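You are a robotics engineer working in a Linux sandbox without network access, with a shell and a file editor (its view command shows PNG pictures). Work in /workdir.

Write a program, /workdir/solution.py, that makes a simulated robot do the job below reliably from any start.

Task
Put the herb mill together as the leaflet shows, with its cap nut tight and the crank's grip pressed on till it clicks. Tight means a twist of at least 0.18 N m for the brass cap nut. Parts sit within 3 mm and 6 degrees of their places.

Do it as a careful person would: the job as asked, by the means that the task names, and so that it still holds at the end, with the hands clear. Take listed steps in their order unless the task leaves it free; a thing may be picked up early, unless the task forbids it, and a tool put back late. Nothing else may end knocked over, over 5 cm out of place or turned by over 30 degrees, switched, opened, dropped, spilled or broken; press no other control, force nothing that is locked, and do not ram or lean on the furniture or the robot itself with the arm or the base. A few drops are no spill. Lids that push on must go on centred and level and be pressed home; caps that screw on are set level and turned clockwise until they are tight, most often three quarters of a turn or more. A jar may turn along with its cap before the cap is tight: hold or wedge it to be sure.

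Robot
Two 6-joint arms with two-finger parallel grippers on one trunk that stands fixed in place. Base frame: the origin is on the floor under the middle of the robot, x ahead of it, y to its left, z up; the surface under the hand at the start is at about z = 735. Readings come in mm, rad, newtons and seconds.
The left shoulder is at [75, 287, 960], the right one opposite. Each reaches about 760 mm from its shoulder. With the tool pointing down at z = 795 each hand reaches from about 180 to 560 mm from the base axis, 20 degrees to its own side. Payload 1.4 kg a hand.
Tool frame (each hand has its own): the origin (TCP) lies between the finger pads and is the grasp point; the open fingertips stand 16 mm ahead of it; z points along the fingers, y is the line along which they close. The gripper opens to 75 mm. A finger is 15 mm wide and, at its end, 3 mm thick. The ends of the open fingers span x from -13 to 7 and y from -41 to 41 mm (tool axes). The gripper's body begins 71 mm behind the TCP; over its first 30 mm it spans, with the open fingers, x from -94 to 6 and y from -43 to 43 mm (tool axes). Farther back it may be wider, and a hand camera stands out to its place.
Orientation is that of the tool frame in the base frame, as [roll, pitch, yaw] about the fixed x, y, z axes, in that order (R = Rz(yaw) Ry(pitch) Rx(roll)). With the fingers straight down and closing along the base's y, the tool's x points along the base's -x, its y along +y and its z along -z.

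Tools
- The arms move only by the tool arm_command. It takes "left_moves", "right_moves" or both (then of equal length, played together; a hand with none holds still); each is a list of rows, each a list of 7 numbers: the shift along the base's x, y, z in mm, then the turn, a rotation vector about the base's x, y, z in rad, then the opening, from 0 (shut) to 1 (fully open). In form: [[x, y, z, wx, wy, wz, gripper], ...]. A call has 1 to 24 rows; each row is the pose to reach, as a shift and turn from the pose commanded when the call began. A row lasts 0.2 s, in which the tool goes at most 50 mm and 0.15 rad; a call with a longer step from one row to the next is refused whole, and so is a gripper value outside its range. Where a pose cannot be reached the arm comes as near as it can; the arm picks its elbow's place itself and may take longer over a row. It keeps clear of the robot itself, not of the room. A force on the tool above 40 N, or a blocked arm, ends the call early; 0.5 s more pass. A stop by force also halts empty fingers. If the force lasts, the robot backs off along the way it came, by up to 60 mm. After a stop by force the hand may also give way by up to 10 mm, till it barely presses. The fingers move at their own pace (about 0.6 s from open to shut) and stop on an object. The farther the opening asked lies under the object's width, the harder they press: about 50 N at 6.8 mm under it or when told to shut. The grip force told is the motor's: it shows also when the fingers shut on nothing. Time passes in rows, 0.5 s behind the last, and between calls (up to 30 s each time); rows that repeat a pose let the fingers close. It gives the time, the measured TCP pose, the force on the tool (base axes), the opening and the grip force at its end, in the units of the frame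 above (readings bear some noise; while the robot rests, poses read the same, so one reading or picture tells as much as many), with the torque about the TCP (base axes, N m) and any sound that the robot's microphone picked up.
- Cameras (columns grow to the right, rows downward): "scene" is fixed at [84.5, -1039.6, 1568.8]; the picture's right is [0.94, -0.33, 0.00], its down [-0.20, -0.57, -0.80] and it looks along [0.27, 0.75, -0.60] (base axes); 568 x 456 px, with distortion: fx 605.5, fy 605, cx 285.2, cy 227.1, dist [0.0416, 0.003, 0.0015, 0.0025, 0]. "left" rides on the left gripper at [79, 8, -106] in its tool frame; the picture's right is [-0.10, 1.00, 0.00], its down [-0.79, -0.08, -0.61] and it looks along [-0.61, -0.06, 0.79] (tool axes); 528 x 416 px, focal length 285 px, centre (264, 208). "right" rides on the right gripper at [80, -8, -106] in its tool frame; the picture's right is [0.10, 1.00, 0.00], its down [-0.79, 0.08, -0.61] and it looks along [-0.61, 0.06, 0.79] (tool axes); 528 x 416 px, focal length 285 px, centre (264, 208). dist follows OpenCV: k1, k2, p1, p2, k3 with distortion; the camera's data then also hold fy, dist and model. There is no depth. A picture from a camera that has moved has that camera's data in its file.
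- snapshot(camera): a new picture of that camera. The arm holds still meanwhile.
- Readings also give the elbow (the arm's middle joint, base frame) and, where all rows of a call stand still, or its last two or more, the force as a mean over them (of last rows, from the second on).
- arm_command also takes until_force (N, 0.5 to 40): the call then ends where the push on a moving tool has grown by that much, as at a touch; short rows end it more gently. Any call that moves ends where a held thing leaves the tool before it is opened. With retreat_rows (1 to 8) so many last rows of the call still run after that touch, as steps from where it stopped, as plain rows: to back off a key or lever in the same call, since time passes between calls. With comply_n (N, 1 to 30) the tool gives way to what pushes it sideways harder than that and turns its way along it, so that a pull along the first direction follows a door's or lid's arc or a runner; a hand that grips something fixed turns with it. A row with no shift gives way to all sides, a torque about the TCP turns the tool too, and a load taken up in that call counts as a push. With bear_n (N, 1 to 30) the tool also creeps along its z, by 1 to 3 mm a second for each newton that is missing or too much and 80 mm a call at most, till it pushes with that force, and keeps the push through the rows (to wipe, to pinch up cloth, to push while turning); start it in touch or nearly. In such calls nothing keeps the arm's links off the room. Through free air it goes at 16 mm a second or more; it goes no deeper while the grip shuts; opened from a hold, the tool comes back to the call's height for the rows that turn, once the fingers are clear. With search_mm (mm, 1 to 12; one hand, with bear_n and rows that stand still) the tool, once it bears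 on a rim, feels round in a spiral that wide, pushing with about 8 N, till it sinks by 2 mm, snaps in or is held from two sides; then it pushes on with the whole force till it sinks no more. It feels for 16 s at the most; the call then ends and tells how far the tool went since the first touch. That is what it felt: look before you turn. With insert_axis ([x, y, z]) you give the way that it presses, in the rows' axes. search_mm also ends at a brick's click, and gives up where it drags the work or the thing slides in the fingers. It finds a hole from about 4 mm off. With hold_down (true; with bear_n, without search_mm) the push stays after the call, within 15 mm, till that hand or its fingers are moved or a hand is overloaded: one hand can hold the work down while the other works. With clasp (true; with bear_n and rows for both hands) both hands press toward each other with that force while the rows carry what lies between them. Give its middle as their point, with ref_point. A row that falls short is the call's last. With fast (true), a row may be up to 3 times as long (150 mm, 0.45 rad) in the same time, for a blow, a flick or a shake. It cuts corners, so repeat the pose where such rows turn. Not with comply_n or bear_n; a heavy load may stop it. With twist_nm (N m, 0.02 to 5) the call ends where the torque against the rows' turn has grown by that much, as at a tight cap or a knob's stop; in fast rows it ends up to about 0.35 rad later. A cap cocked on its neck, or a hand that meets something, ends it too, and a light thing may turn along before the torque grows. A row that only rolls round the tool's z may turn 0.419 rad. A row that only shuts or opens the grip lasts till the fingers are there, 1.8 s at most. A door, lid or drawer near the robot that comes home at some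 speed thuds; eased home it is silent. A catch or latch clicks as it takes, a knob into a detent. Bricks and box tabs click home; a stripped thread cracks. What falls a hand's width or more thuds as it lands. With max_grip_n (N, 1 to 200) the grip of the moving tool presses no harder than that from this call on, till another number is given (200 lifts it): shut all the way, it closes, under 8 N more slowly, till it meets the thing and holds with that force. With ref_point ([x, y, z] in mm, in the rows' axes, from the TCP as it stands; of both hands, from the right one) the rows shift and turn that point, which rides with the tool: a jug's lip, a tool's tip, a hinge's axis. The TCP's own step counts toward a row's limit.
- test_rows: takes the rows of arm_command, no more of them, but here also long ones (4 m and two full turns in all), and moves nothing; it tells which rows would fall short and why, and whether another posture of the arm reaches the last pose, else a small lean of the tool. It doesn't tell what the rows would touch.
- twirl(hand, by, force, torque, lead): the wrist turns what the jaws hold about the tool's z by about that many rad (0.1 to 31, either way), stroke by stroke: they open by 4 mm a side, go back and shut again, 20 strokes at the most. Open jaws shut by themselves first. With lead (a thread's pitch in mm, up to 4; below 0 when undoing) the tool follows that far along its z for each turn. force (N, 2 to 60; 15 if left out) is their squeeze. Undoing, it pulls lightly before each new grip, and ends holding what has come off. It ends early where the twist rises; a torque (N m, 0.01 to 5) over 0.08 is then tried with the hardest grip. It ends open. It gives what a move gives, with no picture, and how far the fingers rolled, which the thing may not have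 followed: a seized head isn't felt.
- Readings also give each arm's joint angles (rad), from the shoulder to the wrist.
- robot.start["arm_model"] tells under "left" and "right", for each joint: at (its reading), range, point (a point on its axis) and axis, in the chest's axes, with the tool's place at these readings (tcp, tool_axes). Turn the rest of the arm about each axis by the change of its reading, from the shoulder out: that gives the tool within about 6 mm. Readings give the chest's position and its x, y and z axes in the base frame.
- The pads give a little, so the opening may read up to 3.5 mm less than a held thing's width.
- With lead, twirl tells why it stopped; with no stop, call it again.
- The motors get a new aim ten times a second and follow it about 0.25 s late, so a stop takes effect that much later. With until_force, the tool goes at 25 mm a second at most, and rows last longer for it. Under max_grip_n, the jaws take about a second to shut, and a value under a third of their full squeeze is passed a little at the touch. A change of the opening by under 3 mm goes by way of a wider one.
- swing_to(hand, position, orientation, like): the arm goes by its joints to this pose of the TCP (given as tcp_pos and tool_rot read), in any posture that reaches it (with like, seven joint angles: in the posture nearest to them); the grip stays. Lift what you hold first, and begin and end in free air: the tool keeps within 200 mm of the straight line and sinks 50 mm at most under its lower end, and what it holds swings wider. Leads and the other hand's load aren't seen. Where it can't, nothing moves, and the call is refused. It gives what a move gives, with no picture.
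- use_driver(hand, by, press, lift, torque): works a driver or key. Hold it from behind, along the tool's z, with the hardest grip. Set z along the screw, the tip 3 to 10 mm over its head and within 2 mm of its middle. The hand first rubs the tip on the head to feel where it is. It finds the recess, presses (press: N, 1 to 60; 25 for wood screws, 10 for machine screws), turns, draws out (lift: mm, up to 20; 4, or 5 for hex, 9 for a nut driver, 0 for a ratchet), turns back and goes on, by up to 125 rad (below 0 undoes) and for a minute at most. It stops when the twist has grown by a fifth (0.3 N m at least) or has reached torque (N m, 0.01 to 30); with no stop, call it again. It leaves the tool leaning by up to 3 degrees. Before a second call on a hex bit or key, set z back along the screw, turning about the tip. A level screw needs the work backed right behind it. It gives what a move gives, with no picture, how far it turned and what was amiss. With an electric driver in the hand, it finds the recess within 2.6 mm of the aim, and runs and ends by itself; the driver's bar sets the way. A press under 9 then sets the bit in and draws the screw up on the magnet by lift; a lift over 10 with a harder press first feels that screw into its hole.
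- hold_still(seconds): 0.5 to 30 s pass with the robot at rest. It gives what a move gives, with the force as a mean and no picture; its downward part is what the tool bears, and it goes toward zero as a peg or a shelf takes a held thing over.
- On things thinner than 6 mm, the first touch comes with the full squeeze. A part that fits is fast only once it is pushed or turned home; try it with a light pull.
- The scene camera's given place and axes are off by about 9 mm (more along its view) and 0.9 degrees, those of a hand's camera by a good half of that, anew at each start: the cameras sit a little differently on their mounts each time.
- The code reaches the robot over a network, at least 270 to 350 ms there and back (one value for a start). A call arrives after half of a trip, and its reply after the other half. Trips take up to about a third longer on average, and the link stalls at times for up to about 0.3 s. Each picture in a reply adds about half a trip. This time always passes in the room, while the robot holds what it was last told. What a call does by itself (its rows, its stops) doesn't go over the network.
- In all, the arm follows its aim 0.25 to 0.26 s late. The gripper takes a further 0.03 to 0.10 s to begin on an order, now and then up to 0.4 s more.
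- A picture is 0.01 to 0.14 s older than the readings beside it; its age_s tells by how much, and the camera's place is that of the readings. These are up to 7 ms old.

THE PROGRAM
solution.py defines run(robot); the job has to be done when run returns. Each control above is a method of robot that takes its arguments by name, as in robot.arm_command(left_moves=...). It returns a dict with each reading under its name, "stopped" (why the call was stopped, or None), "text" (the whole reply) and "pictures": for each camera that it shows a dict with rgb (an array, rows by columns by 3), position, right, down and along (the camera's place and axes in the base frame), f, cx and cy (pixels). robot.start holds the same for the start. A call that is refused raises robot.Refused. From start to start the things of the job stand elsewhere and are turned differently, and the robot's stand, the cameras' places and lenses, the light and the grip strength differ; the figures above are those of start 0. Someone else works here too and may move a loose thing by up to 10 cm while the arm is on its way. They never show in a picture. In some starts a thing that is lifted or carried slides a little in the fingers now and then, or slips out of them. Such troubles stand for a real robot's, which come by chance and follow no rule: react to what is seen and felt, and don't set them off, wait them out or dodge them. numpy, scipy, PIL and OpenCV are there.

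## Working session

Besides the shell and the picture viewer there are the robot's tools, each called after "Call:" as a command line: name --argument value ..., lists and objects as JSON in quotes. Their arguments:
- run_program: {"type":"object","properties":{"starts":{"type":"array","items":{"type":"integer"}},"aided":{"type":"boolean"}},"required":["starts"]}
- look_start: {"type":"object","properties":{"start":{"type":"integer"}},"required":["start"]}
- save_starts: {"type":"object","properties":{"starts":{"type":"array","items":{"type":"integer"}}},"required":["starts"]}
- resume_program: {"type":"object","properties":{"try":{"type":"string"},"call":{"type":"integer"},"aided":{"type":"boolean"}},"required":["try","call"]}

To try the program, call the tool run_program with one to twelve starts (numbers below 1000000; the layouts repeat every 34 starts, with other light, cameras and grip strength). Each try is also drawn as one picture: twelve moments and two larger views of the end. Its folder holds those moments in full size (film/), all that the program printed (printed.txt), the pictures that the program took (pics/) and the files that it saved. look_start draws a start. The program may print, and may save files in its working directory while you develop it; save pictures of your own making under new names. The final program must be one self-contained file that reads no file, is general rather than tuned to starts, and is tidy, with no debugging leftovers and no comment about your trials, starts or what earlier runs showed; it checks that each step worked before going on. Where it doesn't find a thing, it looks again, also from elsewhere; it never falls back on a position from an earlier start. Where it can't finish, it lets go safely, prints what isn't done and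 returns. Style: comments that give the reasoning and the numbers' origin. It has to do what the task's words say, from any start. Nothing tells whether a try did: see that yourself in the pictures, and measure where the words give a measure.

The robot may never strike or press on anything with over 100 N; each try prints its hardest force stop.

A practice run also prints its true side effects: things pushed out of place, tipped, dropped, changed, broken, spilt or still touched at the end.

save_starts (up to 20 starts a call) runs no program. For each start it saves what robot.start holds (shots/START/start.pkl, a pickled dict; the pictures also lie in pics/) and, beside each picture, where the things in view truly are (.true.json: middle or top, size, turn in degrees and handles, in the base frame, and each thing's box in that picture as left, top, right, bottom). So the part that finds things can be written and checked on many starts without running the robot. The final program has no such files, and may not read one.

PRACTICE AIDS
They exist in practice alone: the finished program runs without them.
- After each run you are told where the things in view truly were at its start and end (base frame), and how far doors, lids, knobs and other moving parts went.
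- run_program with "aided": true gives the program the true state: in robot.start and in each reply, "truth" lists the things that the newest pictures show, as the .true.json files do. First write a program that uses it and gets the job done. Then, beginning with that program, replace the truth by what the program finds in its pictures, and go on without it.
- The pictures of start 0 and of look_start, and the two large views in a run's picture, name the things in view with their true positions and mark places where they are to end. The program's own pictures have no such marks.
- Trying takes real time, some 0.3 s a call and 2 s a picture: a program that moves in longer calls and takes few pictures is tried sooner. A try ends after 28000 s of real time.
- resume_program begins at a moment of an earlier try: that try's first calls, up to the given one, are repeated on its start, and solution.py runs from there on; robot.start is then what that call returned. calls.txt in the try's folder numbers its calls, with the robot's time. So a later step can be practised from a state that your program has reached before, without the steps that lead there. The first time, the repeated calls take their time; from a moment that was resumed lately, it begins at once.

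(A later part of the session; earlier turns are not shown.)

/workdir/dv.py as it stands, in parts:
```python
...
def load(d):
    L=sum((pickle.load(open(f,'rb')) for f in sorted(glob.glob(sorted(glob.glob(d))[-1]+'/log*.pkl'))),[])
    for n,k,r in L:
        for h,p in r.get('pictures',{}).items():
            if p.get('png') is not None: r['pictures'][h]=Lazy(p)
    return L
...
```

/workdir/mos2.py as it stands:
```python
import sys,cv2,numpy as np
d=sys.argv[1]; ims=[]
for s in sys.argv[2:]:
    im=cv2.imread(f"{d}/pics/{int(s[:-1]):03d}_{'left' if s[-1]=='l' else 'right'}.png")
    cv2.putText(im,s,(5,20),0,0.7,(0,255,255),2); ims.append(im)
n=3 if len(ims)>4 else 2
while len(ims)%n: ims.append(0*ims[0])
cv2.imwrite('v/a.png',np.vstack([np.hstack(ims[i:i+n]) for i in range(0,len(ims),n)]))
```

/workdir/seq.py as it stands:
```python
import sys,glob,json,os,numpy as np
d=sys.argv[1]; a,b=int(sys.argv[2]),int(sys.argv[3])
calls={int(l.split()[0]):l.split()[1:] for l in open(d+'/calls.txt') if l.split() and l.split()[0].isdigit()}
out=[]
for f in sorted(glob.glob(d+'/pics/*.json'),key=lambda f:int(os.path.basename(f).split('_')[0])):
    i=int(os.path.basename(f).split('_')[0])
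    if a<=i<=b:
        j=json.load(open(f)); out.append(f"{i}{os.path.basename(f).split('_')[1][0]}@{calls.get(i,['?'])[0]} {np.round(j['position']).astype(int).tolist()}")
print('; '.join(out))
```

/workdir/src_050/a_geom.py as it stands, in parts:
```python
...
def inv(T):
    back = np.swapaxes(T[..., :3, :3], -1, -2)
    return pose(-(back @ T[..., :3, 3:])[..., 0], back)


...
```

Call:
run_program --starts '[125,127,129,131,132,135,151,153]' --aided false

```text
start 125: the program ran to its end; ended at 2262 s after 983 calls; force stops 0; side effects: none; picture: runs/050_start125/film.png
truly, at the start (base frame, mm): mill body middle [493.0, 56.0, 786.0], turned 26.0 degrees; brass screen middle [306.0, 61.0, 751.0], turned -148.0 degrees; ring burr middle [306.0, 349.0, 759.0], turned 106.0 degrees; cone burr middle [333.0, 447.0, 799.0], turned -92.0 degrees; red hopper middle [543.0, 281.0, 769.0], turned 51.0 degrees; hopper lid middle [486.0, -104.0, 756.0], turned -90.0 degrees; white spacer middle [314.0, 126.0, 751.0], turned -114.0 degrees; crank middle [589.0, -194.0, 748.0], turned 70.0 degrees; catch box middle [312.0, -99.0, 763.0], turned -27.0 degrees; brass cap nut middle [362.0, -6.0, 754.0], turned 14.0 degrees; crank grip middle [489.0, -262.0, 762.0], turned 118.0 degrees; mill work board middle [411.0, 66.0, 745.0], turned -90.0 degrees
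truly, at the end (base frame, mm): mill body middle [566.0, 113.0, 786.0], turned -143.0 degrees; brass screen middle [566.0, 113.0, 809.0], turned 75.0 degrees; ring burr middle [565.0, 113.0, 820.0], turned -140.0 degrees; cone burr middle [437.0, 180.0, 799.0], turned 142.0 degrees; red hopper middle [704.0, 191.0, 769.0], turned 46.0 degrees; hopper lid middle [590.0, -190.0, 756.0], turned -100.0 degrees; white spacer middle [461.0, 66.0, 751.0], turned -124.0 degrees; crank middle [671.0, -224.0, 748.0], turned 84.0 degrees; catch box middle [420.0, -155.0, 763.0], turned -37.0 degrees; brass cap nut middle [485.0, -72.0, 754.0], turned 4.0 degrees; crank grip middle [565.0, -347.0, 762.0], turned 108.0 degrees
Mishap: the cone burr does not sit in its place.
Mishap: no hand can take the cone burr where it lies.
Mishap: no hand can take or push the cone burr where it lies.
Mishap: no hand can take or push the cone burr where it lies.
Mishap: no hand can take or push the cone burr where it lies.
Mishap: no hand can take or push the cone burr where it lies.
Mishap: no hand can take or push the cone burr where it lies.
Mishap: no hand can take or push the cone burr where it lies.
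Mishap: no hand can take or push the cone burr where it lies.
Not done: putting the cone burr in place (no hand can take or push the cone burr where it lies); putting the red hopper in place; putting the hopper lid in place; putting the white spacer in place; putting the crank in place; putting the brass cap nut in place; tightening the cap nut; putting the crank grip in place; pressing the grip on; putting the catch box in place; pushing the catch box home; setting the crank straight

start 127: the program ran to its end; ended at 2293 s after 1002 calls; force stops 0; side effects: none; picture: runs/050_start127/film.png
truly, at the start (base frame, mm): mill body middle [605.0, -104.0, 785.0], turned -79.0 degrees; brass screen middle [445.0, -73.0, 751.0], turned -31.0 degrees; ring burr middle [436.0, 141.0, 759.0], turned -156.0 degrees; cone burr middle [414.0, 40.0, 799.0], turned 138.0 degrees; red hopper middle [640.0, 165.0, 769.0], turned -154.0 degrees; hopper lid middle [663.0, -279.0, 748.0], turned -95.0 degrees; white spacer middle [346.0, -9.0, 751.0], turned 45.0 degrees; crank middle [348.0, -362.0, 757.0], turned 28.0 degrees; catch box middle [382.0, -250.0, 763.0], turned -151.0 degrees; brass cap nut middle [414.0, -465.0, 754.0], turned -169.0 degrees; crank grip middle [563.0, -430.0, 762.0], turned -174.0 degrees; mill work board middle [483.0, -94.0, 745.0], turned -95.0 degrees
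truly, at the end (base frame, mm): mill body middle [430.0, 129.0, 786.0], turned -135.0 degrees; ring burr middle [430.0, 129.0, 820.0], turned -136.0 degrees; red hopper middle [430.0, 129.0, 848.0], turned 174.0 degrees; hopper lid middle [430.0, 129.0, 879.0], turned -59.0 degrees; white spacer middle [429.0, 128.0, 899.0], turned 61.0 degrees; crank middle [405.0, 104.0, 919.0], turned -135.0 degrees; catch box middle [414.0, 144.0, 773.0], turned -135.0 degrees; brass cap nut middle [429.0, 128.0, 925.0], turned 0.0 degrees; crank grip middle [381.0, 79.0, 931.0], turned -155.0 degrees; door lever middle [39.0, 572.0, 1021.0], turned to -0.0 degrees (shut 0.0, open 40.0); mill work board middle [484.0, -94.0, 745.0], turned -95.0 degrees
truly, parts that move: door lever turns from 0 (shut) to 40 (open) degrees: -0 at the start, -0 to -0 on the way, -0 at the end
The cap nut is down, and has stood a twist of 0.43 N m.
The grip has clicked as it was put on.
Mishap: the catch box is not where it was.
Mishap: the catch box is not all the way in.
The herb mill is put together.

start 129: the program ran to its end; ended at 2260 s after 1011 calls; force stops 0; side effects: none; picture: runs/050_start129/film.png
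truly, at the start (base frame, mm): mill body middle [471.0, -84.0, 786.0], turned -90.0 degrees; brass screen middle [255.0, 158.0, 749.0], turned -116.0 degrees; ring burr middle [583.0, 59.0, 755.0], turned 154.0 degrees; cone burr middle [398.0, 308.0, 799.0], turned -154.0 degrees; red hopper middle [427.0, 107.0, 769.0], turned -49.0 degrees; hopper lid middle [322.0, -65.0, 756.0], turned 21.0 degrees; white spacer middle [592.0, -194.0, 742.0], turned 22.0 degrees; crank middle [399.0, -411.0, 757.0], turned 52.0 degrees; catch box middle [310.0, -242.0, 763.0], turned 89.0 degrees; brass cap nut middle [646.0, -394.0, 745.0], turned -89.0 degrees; crank grip middle [487.0, -322.0, 762.0], turned 151.0 degrees; mill work board middle [411.0, -84.0, 745.0], turned -90.0 degrees
truly, at the end (base frame, mm): mill body middle [386.0, 103.0, 786.0], turned -133.0 degrees; ring burr middle [386.0, 103.0, 820.0], turned -134.0 degrees; red hopper middle [386.0, 103.0, 848.0], turned -115.0 degrees; hopper lid middle [385.0, 103.0, 879.0], turned -4.0 degrees; white spacer middle [384.0, 102.0, 899.0], turned 17.0 degrees; crank middle [362.0, 77.0, 919.0], turned -133.0 degrees; catch box middle [370.0, 118.0, 773.0], turned -132.0 degrees; brass cap nut middle [384.0, 101.0, 925.0], turned 152.0 degrees; crank grip middle [337.0, 52.0, 931.0], turned 8.0 degrees; mill work board middle [412.0, -85.0, 745.0], turned -90.0 degrees
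truly, parts that move: door lever turns from 0 (shut) to 40 (open) degrees: -0 at the start, -0 to -0 on the way, -0 at the end
The cap nut is down, and has stood a twist of 0.58 N m.
The grip has clicked as it was put on.
The herb mill is put together.

start 131: the program ran to its end; ended at 2493 s after 1113 calls; force stops 0; side effects: none; picture: runs/050_start131/film.png
truly, at the start (base frame, mm): mill body middle [565.0, -61.0, 784.0], turned 180.0 degrees; brass screen middle [443.0, 312.0, 751.0], turned -44.0 degrees; ring burr middle [302.0, 213.0, 759.0], turned 116.0 degrees; cone burr middle [468.0, 169.0, 799.0], turned 70.0 degrees; red hopper middle [328.0, -76.0, 769.0], turned -12.0 degrees; hopper lid middle [597.0, -300.0, 753.0], turned 1.0 degrees; white spacer middle [470.0, 82.0, 751.0], turned -157.0 degrees; crank middle [377.0, -429.0, 757.0], turned -151.0 degrees; catch box middle [472.0, -247.0, 763.0], turned 1.0 degrees; brass cap nut middle [310.0, -211.0, 754.0], turned 65.0 degrees; crank grip middle [296.0, -415.0, 762.0], turned 35.0 degrees; mill work board middle [424.0, -67.0, 745.0], turned -91.0 degrees
truly, at the end (base frame, mm): mill body middle [418.0, 134.0, 786.0], turned -135.0 degrees; red hopper middle [419.0, 134.0, 848.0], turned 91.0 degrees; hopper lid middle [418.0, 134.0, 879.0], turned 23.0 degrees; white spacer middle [418.0, 134.0, 899.0], turned 69.0 degrees; crank middle [394.0, 110.0, 920.0], turned -135.0 degrees; catch box middle [403.0, 149.0, 773.0], turned -135.0 degrees; brass cap nut middle [417.0, 133.0, 925.0], turned 106.0 degrees; crank grip middle [370.0, 85.0, 932.0], turned 137.0 degrees; mill work board middle [424.0, -67.0, 745.0], turned -91.0 degrees
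truly, parts that move: door lever turns from 0 (shut) to 40 (open) degrees: -0 at the start, -0 to -0 on the way, -0 at the end
Mishap: the white spacer does not sit in its place.
The cap nut is down, and has stood a twist of 0.78 N m.
The grip has clicked as it was put on.
Mishap: the catch box slipped out of the fingers.
Mishap: the catch box slipped out of the fingers.
The herb mill is put together.

start 132: the program ran to its end; ended at 2158 s after 965 calls; force stops 0; side effects: none; picture: runs/050_start132/film.png
truly, at the start (base frame, mm): mill body middle [574.0, 4.0, 784.0], turned -173.0 degrees; brass screen middle [307.0, 111.0, 751.0], turned 14.0 degrees; ring burr middle [287.0, 210.0, 759.0], turned -99.0 degrees; cone burr middle [302.0, 297.0, 799.0], turned 20.0 degrees; red hopper middle [578.0, 323.0, 766.0], turned 133.0 degrees; hopper lid middle [599.0, -183.0, 753.0], turned -54.0 degrees; white spacer middle [442.0, 227.0, 751.0], turned 160.0 degrees; crank middle [403.0, -328.0, 757.0], turned 105.0 degrees; catch box middle [527.0, -353.0, 763.0], turned 165.0 degrees; brass cap nut middle [450.0, -115.0, 754.0], turned 147.0 degrees; crank grip middle [374.0, -19.0, 762.0], turned 79.0 degrees; mill work board middle [418.0, -8.0, 745.0], turned -89.0 degrees
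truly, at the end (base frame, mm): mill body middle [402.0, 139.0, 786.0], turned -137.0 degrees; red hopper middle [402.0, 139.0, 848.0], turned 77.0 degrees; hopper lid middle [402.0, 138.0, 879.0], turned -13.0 degrees; white spacer middle [401.0, 138.0, 899.0], turned -150.0 degrees; crank middle [376.0, 115.0, 919.0], turned -137.0 degrees; catch box middle [387.0, 154.0, 773.0], turned -137.0 degrees; brass cap nut middle [400.0, 137.0, 925.0], turned 148.0 degrees; crank grip middle [350.0, 91.0, 931.0], turned -58.0 degrees
Mishap: the crank is not where it was.
The cap nut is down, and has stood a twist of 0.62 N m.
The grip has clicked as it was put on.
Mishap: the catch box is not all the way in.
The herb mill is put together.

start 135: the program ran to its end; ended at 2121 s after 967 calls; force stops 0; side effects: none; picture: runs/050_start135/film.png
truly, at the start (base frame, mm): mill body middle [471.0, -84.0, 786.0], turned -90.0 degrees; brass screen middle [327.0, 138.0, 751.0], turned -161.0 degrees; ring burr middle [344.0, -48.0, 759.0], turned -2.0 degrees; cone burr middle [486.0, 252.0, 799.0], turned 59.0 degrees; red hopper middle [425.0, 72.0, 769.0], turned 92.0 degrees; hopper lid middle [541.0, -263.0, 756.0], turned 26.0 degrees; white spacer middle [268.0, 27.0, 751.0], turned 52.0 degrees; crank middle [284.0, -392.0, 757.0], turned -35.0 degrees; catch box middle [268.0, -248.0, 763.0], turned -8.0 degrees; brass cap nut middle [250.0, -145.0, 747.0], turned -167.0 degrees; crank grip middle [433.0, -366.0, 762.0], turned -73.0 degrees; mill work board middle [411.0, -84.0, 745.0], turned -90.0 degrees
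truly, at the end (base frame, mm): mill body middle [405.0, 125.0, 786.0], turned -135.0 degrees; red hopper middle [405.0, 125.0, 848.0], turned 160.0 degrees; hopper lid middle [405.0, 125.0, 879.0], turned 39.0 degrees; white spacer middle [404.0, 125.0, 899.0], turned 44.0 degrees; crank middle [381.0, 100.0, 919.0], turned -134.0 degrees; catch box middle [388.0, 142.0, 773.0], turned -133.0 degrees; brass cap nut middle [404.0, 124.0, 925.0], turned -78.0 degrees; crank grip middle [356.0, 75.0, 931.0], turned 164.0 degrees; mill work board middle [412.0, -84.0, 745.0], turned -90.0 degrees
truly, parts that move: door lever turns from 0 (shut) to 40 (open) degrees: -0 at the start, -0 to -0 on the way, -0 at the end
The cap nut is down, and has stood a twist of 0.48 N m.
The grip has clicked as it was put on.
The herb mill is put together.

start 151: the program ran to its end; ended at 2226 s after 1012 calls; force stops 0; side effects: none; picture: runs/050_start151/film.png
truly, at the start (base frame, mm): mill body middle [514.0, -18.0, 786.0], turned -90.0 degrees; brass screen middle [660.0, 64.0, 742.0], turned -8.0 degrees; ring burr middle [317.0, 253.0, 759.0], turned 126.0 degrees; cone burr middle [559.0, 325.0, 799.0], turned 159.0 degrees; red hopper middle [352.0, 92.0, 769.0], turned -21.0 degrees; hopper lid middle [530.0, -188.0, 756.0], turned -90.0 degrees; white spacer middle [449.0, 183.0, 751.0], turned -141.0 degrees; crank middle [344.0, -365.0, 757.0], turned 154.0 degrees; catch box middle [448.0, -340.0, 763.0], turned 0.0 degrees; brass cap nut middle [590.0, -294.0, 754.0], turned 14.0 degrees; crank grip middle [621.0, -251.0, 753.0], turned 50.0 degrees; mill work board middle [454.0, -18.0, 745.0], turned -90.0 degrees
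truly, at the end (base frame, mm): mill body middle [407.0, 150.0, 786.0], turned -136.0 degrees; ring burr middle [407.0, 150.0, 820.0], turned -135.0 degrees; red hopper middle [407.0, 150.0, 848.0], turned 106.0 degrees; hopper lid middle [407.0, 150.0, 879.0], turned -56.0 degrees; white spacer middle [407.0, 150.0, 899.0], turned 94.0 degrees; crank middle [382.0, 126.0, 920.0], turned -136.0 degrees; catch box middle [391.0, 165.0, 773.0], turned -136.0 degrees; brass cap nut middle [406.0, 149.0, 925.0], turned -122.0 degrees; crank grip middle [357.0, 102.0, 932.0], turned 101.0 degrees
truly, parts that move: door lever turns from 0 (shut) to 40 (open) degrees: -0 at the start, -0 to -0 on the way, -0 at the end
The cap nut is down, and has stood a twist of 0.70 N m.
The grip has clicked as it was put on.
The herb mill is put together.

start 153: the program ran to its end; ended at 2124 s after 938 calls; force stops 0; side effects: none; picture: runs/050_start153/film.png
truly, at the start (base frame, mm): mill body middle [558.0, 142.0, 786.0], turned -103.0 degrees; brass screen middle [455.0, 490.0, 751.0], turned -174.0 degrees; ring burr middle [389.0, 252.0, 759.0], turned -98.0 degrees; cone burr middle [478.0, 318.0, 799.0], turned -159.0 degrees; red hopper middle [353.0, 88.0, 769.0], turned -97.0 degrees; hopper lid middle [623.0, -38.0, 755.0], turned -125.0 degrees; white spacer middle [586.0, 261.0, 751.0], turned -125.0 degrees; crank middle [422.0, -46.0, 757.0], turned -159.0 degrees; catch box middle [502.0, -216.0, 763.0], turned -69.0 degrees; brass cap nut middle [659.0, -207.0, 745.0], turned 169.0 degrees; crank grip middle [325.0, -209.0, 762.0], turned 132.0 degrees; mill work board middle [461.0, 116.0, 745.0], turned -90.0 degrees
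truly, at the end (base frame, mm): mill body middle [418.0, 109.0, 786.0], turned -144.0 degrees; ring burr middle [418.0, 109.0, 820.0], turned -142.0 degrees; red hopper middle [418.0, 109.0, 848.0], turned 176.0 degrees; hopper lid middle [417.0, 109.0, 879.0], turned -101.0 degrees; white spacer middle [417.0, 109.0, 899.0], turned -152.0 degrees; crank middle [390.0, 89.0, 919.0], turned -143.0 degrees; catch box middle [405.0, 126.0, 773.0], turned -144.0 degrees; brass cap nut middle [416.0, 108.0, 925.0], turned 64.0 degrees; crank grip middle [361.0, 68.0, 931.0], turned -58.0 degrees; mill work board middle [462.0, 115.0, 745.0], turned -90.0 degrees
The cap nut is down, and has stood a twist of 0.67 N m.
The grip has clicked as it was put on.
The herb mill is put together.
```

```bash
cd /workdir; cmp solution.py final_050.py; ls runs/050_start125/film; python3 seq.py runs/050_start125 150 420 | cut -c1-6000
```

```text
00_0s.png
01_46s.png
02_130s.png
03_235s.png
04_363s.png
05_568s.png
06_780s.png
07_1018s.png
08_1254s.png
09_1550s.png
10_1907s.png
11_2262s.png
150r@326.3 [451, -141, 926]; 157l@341.1 [460, 276, 946]; 158r@344.6 [452, -141, 926]; 163l@355.7 [460, 276, 946]; 164r@357.9 [452, -140, 926]; 169l@372.1 [460, 276, 914]; 170r@373.1 [452, -140, 926]; 175l@378.4 [460, 277, 936]; 176r@381.6 [452, -140, 926]; 180l@388.4 [298, 429, 950]; 182l@393.2 [303, 429, 909]; 184l@398.5 [304, 427, 888]; 193l@414.1 [300, 428, 880]; 196l@418.2 [300, 428, 902]; 200l@430.7 [345, 144, 982]; 203l@433.4 [344, 144, 982]; 204r@438.0 [517, -69, 906]; 206l@441.4 [346, 144, 965]; 207r@444.4 [517, -68, 906]; 211l@451.2 [346, 145, 964]; 212r@451.4 [517, -68, 906]; 219l@468.0 [345, 145, 964]; 220r@471.4 [517, -67, 906]; 225l@482.7 [348, 143, 949]; 226r@485.7 [517, -67, 906]; 230l@497.0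 [349, 142, 980]; 231r@499.8 [517, -67, 906]; 236l@510.3 [259, 441, 979]; 238l@516.0 [262, 440, 983]; 240l@521.6 [262, 442, 912]; 244l@528.2 [260, 441, 908]; 247l@537.9 [262, 441, 930]; 251l@549.1 [451, 263, 994]; 254l@555.0 [451, 263, 994]; 255r@555.8 [522, -76, 864]; 257l@562.5 [449, 262, 994]; 258r@565.3 [522, -75, 864]; 269l@593.2 [450, 263, 993]; 270r@596.0 [523, -74, 864]; 281l@618.7 [450, 264, 994]; 282r@619.5 [523, -73, 864]; 293l@650.2 [450, 263, 993]; 294r@653.3 [523, -73, 863]; 305l@683.9 [449, 264, 994]; 306r@684.2 [522, -73, 863]; 319l@721.4 [450, 264, 993]; 320r@722.2 [523, -72, 862]; 322l@726.2 [450, 264, 993]; 323r@728.5 [523, -72, 862]; 325l@729.5 [449, 263, 993]; 326r@734.0 [523, -72, 862]; 337l@758.7 [448, 263, 994]; 338r@761.5 [522, -72, 862]; 349l@788.4 [447, 263, 994]; 350r@791.2 [522, -72, 861]; 363l@822.5 [452, 262, 995]; 364r@825.3 [522, -72, 861]; 366l@830.3 [456, 262, 994]; 368l@832.8 [454, 263, 994]; 369r@833.5 [522, -72, 861]; 380l@866.0 [453, 262, 994]; 381r@866.3 [522, -72, 861]; 392l@896.2 [454, 262, 993]; 393r@896.9 [522, -72, 860]; 403l@927.1 [454, 262, 993]; 404r@927.9 [522, -72, 860]; 415l@956.7 [454, 265, 991]; 416r@961.3 [522, -72, 860]
```

View /workdir/runs/050_start125/film.png

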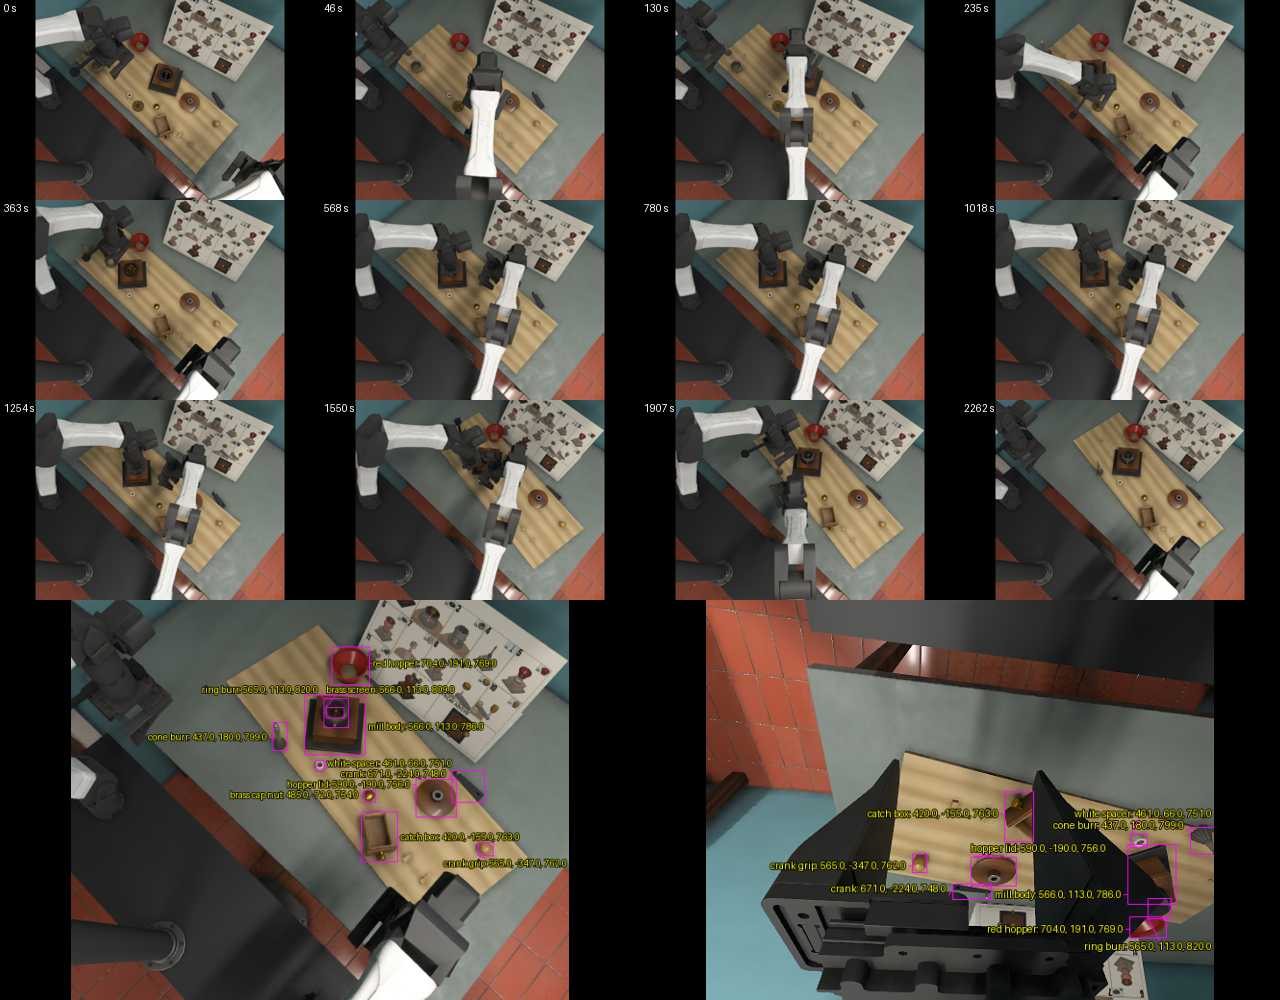

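```bash
cd /workdir; python3 seq.py runs/050_start125 420 760 | cut -c1-2600; python3 mos2.py runs/050_start125 247l 254l 255r 269l 270r 319l 320r 415l 416r; python3 -c "
import cv2; im=cv2.imread('v/a.png'); cv2.imwrite('v/a.png',cv2.resize(im,None,fx=0.85,fy=0.85,interpolation=cv2.INTER_AREA))"; sed -n '/def poise/,/def ease/p' src/c_arm.py
```

```text
429l@999.0 [456, 259, 991]; 430r@1002.2 [522, -72, 860]; 440l@1029.8 [455, 260, 991]; 441r@1030.1 [522, -72, 860]; 452l@1052.8 [455, 260, 991]; 453r@1055.8 [522, -72, 860]; 463l@1079.4 [455, 260, 991]; 464r@1082.0 [522, -72, 860]; 475l@1107.8 [454, 260, 991]; 476r@1110.4 [522, -72, 860]; 489l@1138.8 [461, 254, 991]; 490r@1141.6 [522, -72, 860]; 492l@1147.2 [466, 255, 990]; 494l@1154.0 [464, 256, 990]; 495r@1156.6 [522, -72, 860]; 498l@1161.1 [463, 252, 992]; 499r@1161.3 [522, -72, 860]; 509l@1181.9 [463, 253, 992]; 510r@1184.3 [522, -72, 860]; 519l@1202.0 [463, 253, 992]; 520r@1205.0 [522, -72, 860]; 530l@1225.7 [463, 252, 992]; 531r@1226.4 [522, -72, 860]; 540l@1253.9 [464, 252, 992]; 541r@1254.2 [522, -72, 860]; 549l@1277.0 [469, 252, 991]; 550r@1279.8 [522, -72, 860]; 552l@1282.9 [474, 251, 991]; 554l@1288.0 [471, 252, 991]; 555r@1291.2 [522, -72, 860]; 565l@1330.2 [471, 252, 990]; 566r@1335.0 [522, -72, 860]; 570l@1352.5 [471, 248, 991]; 571r@1357.3 [522, -72, 860]; 581l@1402.3 [470, 250, 991]; 582r@1407.1 [522, -72, 860]; 584l@1416.8 [472, 249, 991]; 585r@1418.2 [522, -72, 860]; 595l@1448.0 [472, 251, 990]; 597r@1455.3 [522, -72, 860]; 607l@1484.6 [471, 252, 989]; 608r@1489.4 [522, -72, 860]; 643l@1627.0 [540, 209, 992]; 644r@1631.5 [523, -73, 860]; 649l@1641.2 [528, 220, 1011]; 652l@1647.3 [524, 221, 995]; 653r@1648.4 [525, -71, 862]; 656l@1656.4 [520, 224, 1001]; 657r@1659.3 [525, -71, 862]; 660l@1663.0 [518, 225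, 994]; 661r@1667.5 [524, -71, 861]; 695l@1733.2 [493, 234, 990]; 696r@1733.5 [523, -71, 860]; 708l@1752.8 [479, 240, 991]; 709r@1753.1 [523, -71, 860]; 712l@1760.2 [479, 246, 985]; 713r@1764.4 [523, -71, 860]; 719l@1779.8 [478, 245, 986]; 720r@1782.6 [523, -71, 860]; 724l@1788.3 [478, 245, 958]; 725r@1788.6 [523, -72, 860]; 729l@1794.4 [480, 245, 1040]; 730r@1796.8 [523, -72, 860]; 740l@1810.8 [344, 215, 1058]; 741r@1813.2 [299, -91, 890]; 744l@1816.7 [212, 332, 1085]; 747l@1821.8 [109, 310, 1128]; 749l@1826.8 [278, 335, 1127]; 751l@1832.2 [346, 316, 1093]; 753l@1839.2 [293, 144, 1103]; 755l@1840.5 [210, 131, 1130]; 757l@1848.8 [116, 157, 1136]; 760r@1851.8 [221, -318, 1074]
    def poise(self, target, point, rise):
        """Goes to where the shoulder's arc toward a tool pose begins, `rise` above it."""
        joints = inverse(self.base, target)
        reach = norm((apply(target, point) - self.base)[:2]) - SHOULDER[0]
        self.line(forward(self.base, joints - [0, rise / reach, 0, 0, 0, 0]), 5)

    def touch_down(self, target, point, within=0.9):
        """Ends the arc at a tool pose in free air; if the shoulder stops short or long, once more."""
        goal = apply(target, point)
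        for tries in range(4):
            if tries:
                self.dip(point, goal[2] + 7)
            self.take_aim(point, goal, within / 2)
            self.dip(point, goal[2])
            if norm(apply(self.tool, point) - goal) < 1.5 * within:
                break
            within *= 1.3

    def ease(self):
```

View /workdir/v/a.png

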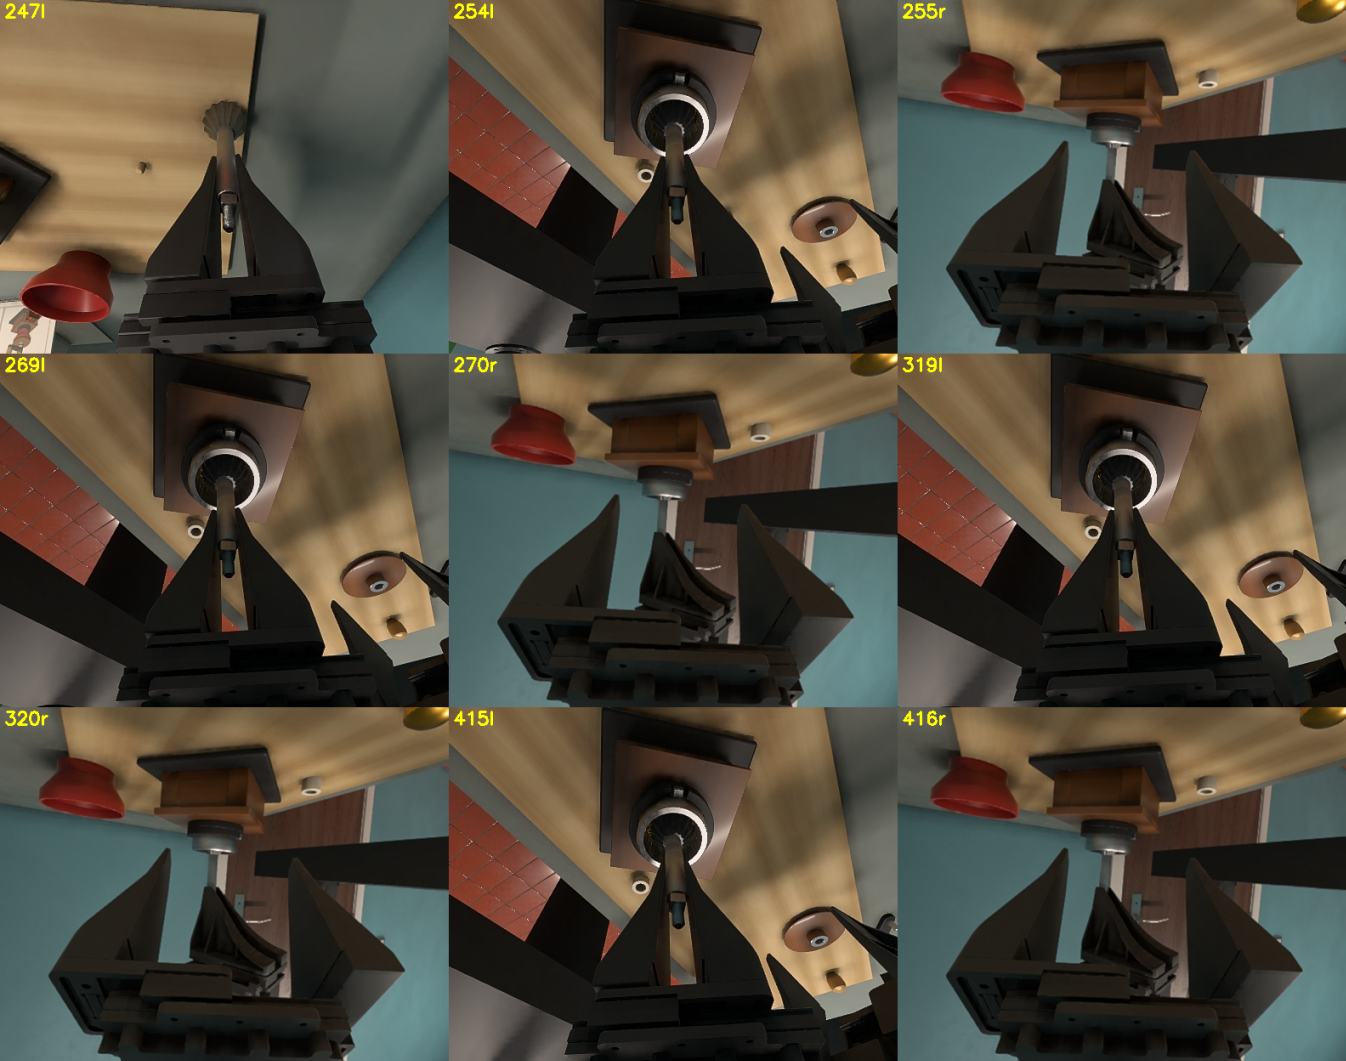

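```bash
cd /workdir; sed -n '/^class Arm/,/def poise/p' src/c_arm.py; sed -n '/def ease/,/def set_grip/p' src/c_arm.py; grep -n "^CONE = " -A5 src/d_parts.py; python3 - <<'EOF'
import json,numpy as np
d='runs/050_start125/pics/'
for i in (236,238,240,244,247,251,254,257,269,415,607,643,649,652,656,660,695,708,712,719,724,729):
    j=json.load(open(d+f'{i}_left.json')); C=np.c_[j['right'],j['down'],j['along']]
    M=np.c_[[-0.10,1,0],[-0.79,-0.08,-0.61],[-0.61,-0.06,0.79]]
    R=C@np.linalg.inv(M); p=np.array(j['position'])-R@[79,8,-106]
    print(i,(p+R@[0,0,9]).round(0),R[:,2].round(2),R[:,1].round(2))
EOF
```

```text
class Arm:
    """One arm. It is steered in true poses and joint angles; `errors` and `mount`, which the
    cameras measure, link these to what the motors read."""

    def __init__(self, robot, hand):
        self.robot, self.hand, self.base = robot, hand, BASES[hand]
        self.errors = USUAL_ERRORS
        self.drag = np.array([-DRAG, DRAG])     # per joint, when it runs backward and forward
        self.doubt = np.tile([[1.0, 0.5], [0.5, 1.0]], (6, 1, 1)) * 0.008 ** 2      # the drag's covariance
        self.grip, self.held, self.hold = 1.0, None, None       # hold: the held part's pose in the tool frame
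        self.anchor = None      # the hold as the hand's own camera gave it
        self.width = 0.0        # the opening at which the part was taken
        self.clicked = False    # has a catch been heard since then?
        self.load, self.borne = 0.0, np.zeros(6)        # N that the aims allow for, and their lead for it
        self.adrift = True      # rows count from the last command; is that unknown?
        self.swivel = 0.0       # the first joint's angle behind its play
        self.read(robot.start)
        self.aim = self.motor.copy()
        picture = robot.start["pictures"][hand]
        axes = np.c_[picture["right"], picture["down"], picture["along"]]
        camera = pose(picture["position"], Rotation.from_matrix(axes).as_matrix())
        self.mount = self.mount_seen = inv(self.reading) @ camera

    def read(self, reply):
        self.reply = reply
        turn = Rotation.from_euler("xyz", reply[self.hand + "_tool_rot"]).as_matrix()
        self.reading = pose(reply[self.hand + "_tcp_pos"], turn)
        self.motor = inverse(self.base, self.reading)
        self.motor[0] = self.swivel = np.clip(self.swivel, self.motor[0] - PLAY, self.motor[0] + PLAY)
        self.opening = reply[self.hand + "_opening"]
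        self.force = np.array(reply[self.hand + "_force"])       # dev
        self.clicked |= any(sound in str(reply.get("heard")) for sound in ("snap", "click"))
        return reply

    @property
    def joints(self):
        return true_joints(self.motor, self.errors)

    @property
    def tool(self):
        return forward(self.base, self.joints)

    def motor_for(self, joints):
        motor = joints
        for _ in range(3):
            motor = motor + joints - true_joints(motor, self.errors)
        return motor

    def slack(self, joints):
        """How far, in rad, the nearest joint is from its end, or the elbow from straight."""
        motor = self.motor_for(joints)
        low = np.maximum(JOINT_LOW, [-9, -9, 0.55, -9, -1.3, -9])
        high = np.minimum(JOINT_HIGH, [9, 9, 2.75, 9, 1.3, 9])
        return np.nan_to_num(np.minimum(motor - low, high - motor).min(-1), nan=-1)

    def bearing(self, motor):
        """How far the aims must lead for the soft joints to bear the load."""
        heights = forward(self.base, motor + 1e-5 * np.eye(7, 6))[:, 2, 3]
        return self.load * (heights[:6] - heights[6]) / 1e-5 / STIFFNESS

    def send(self, aims, **options):
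        """Plays motor aims, one a row, or more rows where a step is too long for one. A call that
        is stopped ends the play."""
        aims = np.vstack([self.aim, np.clip(aims, JOINT_LOW, JOINT_HIGH)])
        steps = gap(forward(self.base, aims[1:]), forward(self.base, aims[:-1]))
        counts = np.maximum(norm(steps[:, :3]) / 49, norm(steps[:, 3:]) / 0.147).astype(int) + 1
        aims = np.vstack([aims[:0]] + [np.linspace(a, b, count + 1)[1:] for a, b, count in zip(aims, aims[1:], counts)])
        for first in range(0, len(aims), 20):
            part = aims[first:first + 20]
            rows = gap(forward(self.base, part), forward(self.base, self.aim))
            rows = np.c_[rows, np.full(len(rows), self.grip)].tolist()
            try:
                self.read(self.robot.arm_command(**{self.hand + "_moves": rows}, **options))
            except self.robot.Refused as refusal:
                raise Trouble(f"a move was refused: {refusal}") from None
            self.aim = part[-1]
            halted = self.reply["stopped"] or any("out of reach" in key for key in self.reply)
            if halted:
                self.aim, self.adrift = self.motor.copy(), True
            if self.held and not self.grip and (self.opening < self.width / 2 or "left the tool" in str(halted)):
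                raise Trouble(f"the {self.held.name} slipped out of the fingers")
            if halted:
                return False
        return True

    def follow(self, path, pace=30.0, free=True, **options):
        """Runs through true joint angles at up to `pace` mm a row, easing in and out. The aim
        leads each moving joint by its drag; a joint with nothing to do is left to its friction."""
        knots = np.vstack([self.motor, self.motor_for(np.atleast_2d(path))])
        idle = np.abs(knots - self.motor).max(0) < 0.002
        knots[:, idle] = self.motor[idle]
        fine = np.vstack([np.linspace(a, b, 8, endpoint=False) for a, b in zip(knots, knots[1:])] + [knots[-1]])
        tools = forward(self.base, fine)
        steps = gap(tools[1:], tools[:-1])
        length = np.r_[0, np.cumsum(np.maximum(norm(steps[:, :3]), 330 * norm(steps[:, 3:])) + 1e-6)]
        count = int(length[-1] / pace) + 4
        speeds = np.minimum(np.minimum(np.arange(1, count + 1) / 2, np.arange(count, 0, -1) ** 2 / 12), 1)
        marks = np.cumsum(speeds) / speeds.sum() * length[-1]
        motors = np.stack([np.interp(marks, length, column) for column in fine.T], -1)
        aims, lead, pivot, way = [], self.aim - self.motor, self.motor.copy(), np.zeros(6)
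        rest = (lead - self.borne + self.drag.mean(0)) / 2
        for motor in motors:
            moving = np.abs(motor - pivot) > 0.001
            way = np.where(moving, np.sign(motor - pivot), way)
            pivot = np.where(moving, motor, pivot)
            self.borne = self.bearing(motor)
            wanted = np.where(way == 0, rest, self.drag[(way > 0) * 1, np.arange(6)]) + self.borne
            lead = lead + np.clip(wanted - lead, -0.015, 0.015)
            aims.append(motor + lead)
        aims += list(motors[-1] + span(lead, wanted + 1e-6, 0.03)[1:])
        start = self.motor
        if way[0]:
            self.swivel = motors[:, 0].min() if way[0] > 0 else motors[:, 0].max()
        done = self.send(np.array(aims), **options)
        # The drag changes with the posture, mostly alike for both ways (a Kalman filter).
        self.doubt += np.array([[1, 0.85], [0.85, 1]]) * (0.001 ** 2 + (0.012 * np.ptp(knots[:, 1:4], axis=0).max()) ** 2)
        for joint in np.nonzero((way != 0) & (np.abs(self.motor - start) > 0.0005))[0] if done and free else ():
            doubt, side = self.doubt[joint], int(way[joint] > 0)
            gain = doubt[side] / (doubt[side, side] + (0.0015 if pace < 5 else 0.003) ** 2)
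            self.drag[:, joint] += gain * np.clip(motors[-1] - self.motor, -0.03, 0.03)[joint]
            doubt -= np.outer(gain, doubt[side])
        # An idle joint that crept was led too far that way.
        crept = np.where((way == 0) & (np.abs(self.motor - start) > 0.002), self.motor - start, 0)
        self.drag -= 0.7 * np.clip(crept, -0.02, 0.02) * (done and free)
        return done

    def line(self, target, pace=15.0, **options):
        """Takes the tool straight to a pose."""
        tool = self.tool
        path = inverse(self.base, nudged(tool, np.linspace(0, 1, 7)[1:, None] * gap(target, tool)))
        if np.isnan(path).any():
            raise Trouble("a pose is out of reach")
        return self.follow(path, pace, **options)

    # Small moves of all joints together stray by millimetres, as each sticks and slips. For fine
    # work the two wrist joints aim, and then the shoulder alone lowers the hand, on a known arc.

    def steered(self, point, target, free=(1, 3, 4)):
        """The joint angles at which a point in the tool frame is at a target, and how many mm
        a radian of each joint moves that point."""
        joints = self.joints
        for _ in range(4):
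            here = apply(forward(self.base, joints), point)
            slopes = (apply(forward(self.base, joints + 1e-5 * np.eye(6)), point) - here) / 1e-5
            joints[list(free)] += np.linalg.solve(slopes[list(free), -len(free):].T, (target - here)[-len(free):])
        return joints, norm(slopes)

    def take_aim(self, point, target, within=0.3):
        """Sets the wrist so that the shoulder's arc leads a point to its target. Friction repeats
        itself when a joint comes from the same side, so each try takes a run-up."""
        for tries in range(9):
            joints, rates = self.steered(point, target)
            change = (joints - self.joints) * [0, 0, 0, 1, 1, 0]
            change[np.abs(change) * rates < within * (1 + tries / 8)] = 0
            if not change.any():
                return
            goal = self.joints + change
            self.follow([goal - np.where((change == 0) | (change > 0.008), change, 0.008), goal], 1.5)

    def dip(self, point, height, pace=1.5, **options):
        """Lowers or raises a point to a height by the shoulder alone."""
        return self.follow(self.steered(point, height * UP, (1,))[0], pace, **options)

    def poise(self, target, point, rise):
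    def ease(self):
        """Stops pressing on whatever the tool touches."""
        self.borne = self.bearing(self.motor)
        return self.send(span(self.aim, self.motor + self.drag.mean(0) + self.borne + 1e-6, 0.02)[1:])

    def set_grip(self, opening, **options):
126:CONE = Part("cone burr", cone_shape(), ROUND, grips(34, 12, ALL_LEANS), 71.6)
127-HOPPER = Part("red hopper", Shape().lathe(
128-    [(28.6, 0), (31.6, 0), (31.6, 14.2), (46.8, 37.7), (46.8, 51.2), (44.35, 51.2), (44.35, 40), (22.15, 14.2),
129-     (28.6, 14.2)], [1, 4, 5, 7], [1, 2, 3]), ROUND, grips(41, 2.5, LEANS, (-90, 90), x=45.6), 78.2)
130-LID = Part("hopper lid", Shape().lathe(
131-    [(6.3, 0), (41.7, 0), (41.7, 5), (47.4, 6), (47.4, 8.4), (12.65, 12.6), (12.65, 25), (6.3, 25)], [4, 5, 6, 7], [5]),
236 [334. 440. 861.] [-0.04 -0.04 -1.  ] [-0.14  0.98 -0.03]
238 [335. 438. 864.] [-0.05 -0.04 -1.  ] [-0.14  0.98 -0.03]
240 [338. 443. 795.] [-0.02 -0.03 -1.  ] [-0.15  0.98 -0.02]
244 [334. 440. 789.] [-0.05 -0.04 -1.  ] [-0.14  0.98 -0.03]
247 [335. 440. 811.] [-0.05 -0.04 -1.  ] [-0.14  0.98 -0.03]
251 [398. 197. 883.] [-0.08 -0.   -1.  ] [ 0.88 -0.47 -0.07]
254 [398. 197. 882.] [-0.08 -0.   -1.  ] [ 0.88 -0.47 -0.07]
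257 [398. 197. 881.] [-0.06  0.   -1.  ] [ 0.88 -0.47 -0.05]
269 [399. 198. 881.] [-0.06  0.   -1.  ] [ 0.88 -0.47 -0.05]
415 [406. 196. 880.] [-0.05 -0.02 -1.  ] [ 0.89 -0.45 -0.03]
607 [425. 181. 878.] [-0.03 -0.04 -1.  ] [ 0.89 -0.44 -0.01]
643 [530. 121. 884.] [ 0.34 -0.23 -0.91] [ 0.77 -0.49  0.41]
649 [510. 135. 902.] [ 0.25 -0.19 -0.95] [ 0.82 -0.48  0.31]
652 [506. 135. 886.] [ 0.25 -0.19 -0.95] [ 0.81 -0.48  0.32]
656 [505. 140. 890.] [ 0.26 -0.17 -0.95] [ 0.82 -0.46  0.31]
660 [499. 144. 882.] [ 0.23 -0.14 -0.96] [ 0.83 -0.47  0.28]
695 [451. 166. 876.] [ 0.05 -0.04 -1.  ] [ 0.85 -0.51  0.06]
708 [425. 178. 878.] [-0.06  0.01 -1.  ] [ 0.85 -0.51 -0.06]
712 [429. 179. 873.] [-0.04 -0.02 -1.  ] [ 0.87 -0.49 -0.02]
719 [427. 179. 873.] [-0.04 -0.01 -1.  ] [ 0.87 -0.49 -0.03]
724 [426. 179. 847.] [-0.06 -0.01 -1.  ] [ 0.87 -0.48 -0.05]
729 [432. 177. 927.] [-0.03 -0.02 -1.  ] [ 0.87 -0.48 -0.01]
```

```bash
cd /workdir; sed -n '/^def cone_shape/,/^$/p' src/d_parts.py; sed -n '/^def grips/,/^$/p' src/d_parts.py; sed -n '/    def match/,/^$/p' src/h_scout.py; sed -n '/    def seek/,/^$/p;/    def slide/,/^$/p' src/e_view.py; python3 - <<'EOF'
import cv2,numpy as np
d='runs/050_start125'; ims=[]
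for s in '240l 244l 247l 251l 255r 649l 653r 719l 724l 729l'.split():
    im=cv2.imread(f"{d}/pics/{int(s[:-1]):03d}_{'left' if s[-1]=='l' else 'right'}.png")
    im=im[70:330,170:370] if s[-1]=='l' else im[70:330,170:370][::-1,::-1]
    im=cv2.resize(np.ascontiguousarray(im),(300,390),interpolation=cv2.INTER_CUBIC); im=(255*(im/255.)**0.65).astype(np.uint8)
    cv2.putText(im,s,(5,20),0,0.7,(0,255,255),2); ims.append(im)
cv2.imwrite('v/a.png',np.vstack([np.hstack(ims[i:i+5]) for i in range(0,10,5)]))
EOF
```

```text
def cone_shape():
    profile = [(0, 0), (17.6, 0), (8, 22.2), (6, 22.2), (6, 90), (2.7, 90), (2.7, 97), (2.7, 109.5), (1.8, 111), (0, 111)]
    return Shape(1).lathe(profile, [1, 2, 4, 8], [1, 3, 6]).box(-4, 4, -4, 4, 90, 97, False).circle(3.3, 0)

def grips(tips, width, leans, yaws=(0,), x=0.0, y=0.0, seats=True, cost=0.0):
    """Ways to hold a part: the tool's pose in the part's frame, the width between the fingers
    and the lean. The pads, 9 mm ahead of the TCP, meet over (x, y); the fingertips end at `tips`.
    seats: the part can be put into the mill in this hold; cost: how much less sure it is. Leans
    beyond the usual ones are for a part that lies on its side; only the tall cone is seated in them."""
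    found = []
    for yaw, lean in itertools.product(yaws, leans):
        sin, cos = np.sin(np.radians(lean)), np.cos(np.radians(lean))
        height = tips + 7.3 * cos + max(5.1 * sin, -8.5 * sin)
        found.append(SimpleNamespace(tool=tool_at((x, y, height), yaw, lean) @ pose(-PADS), width=width, lean=lean,
                                     seats=seats and (lean in LEANS or tips > 30), cost=cost + abs(lean) / 20))
    return found

    def match(self, view, part, T, known, reach=0, depths=(0,), beside=None, expected=None):
        """Fits a part in a picture, near the pose T, with all other things as possible blockers."""
        view.blockers = [(other.shape, thing.pose) for other, thing in self.things.items()
                         if other not in (part, BOARD) and (beside is None or other in beside)]
        fit = view.seek(part.shape, T, known, reach, depths, expected)
        note("match", view, part, T, fit)
        return fit

    def slide(self, shape, T, reach):
        """Slides a shape's outline by up to `reach` pixels to where most edges lie under it.
        Gives the match (0 to 1) and the pose shifted across the line of sight."""
        points, normals = self.outline(shape, T, 200)
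        if len(points) < 12:
            return 0.0, T
        pick = np.linspace(0, len(points) - 1, min(len(points), 160)).astype(int)
        pixels = self.project(apply(T, points[pick]))
        ways = np.round(heading(self.across(T, normals[pick])) / 15).astype(int) % 12
        total = np.zeros((2 * reach + 1,) * 2, np.float32)
        for (col, row), way in zip(pixels.astype(int) + 64 - reach, ways):
            total += self.edge_maps[way, row:row + 2 * reach + 1, col:col + 2 * reach + 1]
        row, col = np.unravel_index(total.argmax(), total.shape)
        middle = apply(T, points.mean(0))
        ray = self.ray(self.project(middle) + [col - reach, row - reach])
        return total.max() / 255 / len(pick), shifted(T, self.eye + ray * norm(middle - self.eye) - middle)

    def seek(self, shape, T, known, reach, depths=(0,), expected=None):
        """Slides a shape to its likeliest place, at several distances, and fits it there. After a
        short reach, a fit that stays near T is preferred."""
        points = apply(T, self.outline(shape, T)[0])
        large = len(points) and np.ptp(self.project(points), axis=0).max() > 200
        sight = unit(points.mean(0) - self.eye) if len(points) else UP
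        slides = sorted((self.slide(shape, shifted(T, sight * far), reach) for far in depths), key=lambda found: -found[0])
        starts = [(start, 0) for _, start in slides[:2] if reach] + [(T, 0.06)] * (reach <= 10)
        reaches = (9, 7, 5, 4) * bool(large and reach > 10) + (4, 3, 3, 2, 2, 1.5, 1.5)
        fits = [(self.fit(shape, start, known, reaches, T if expected is None else expected), bonus) for start, bonus in starts]
        return max(fits, key=lambda found: found[0].share + found[1])[0]
```

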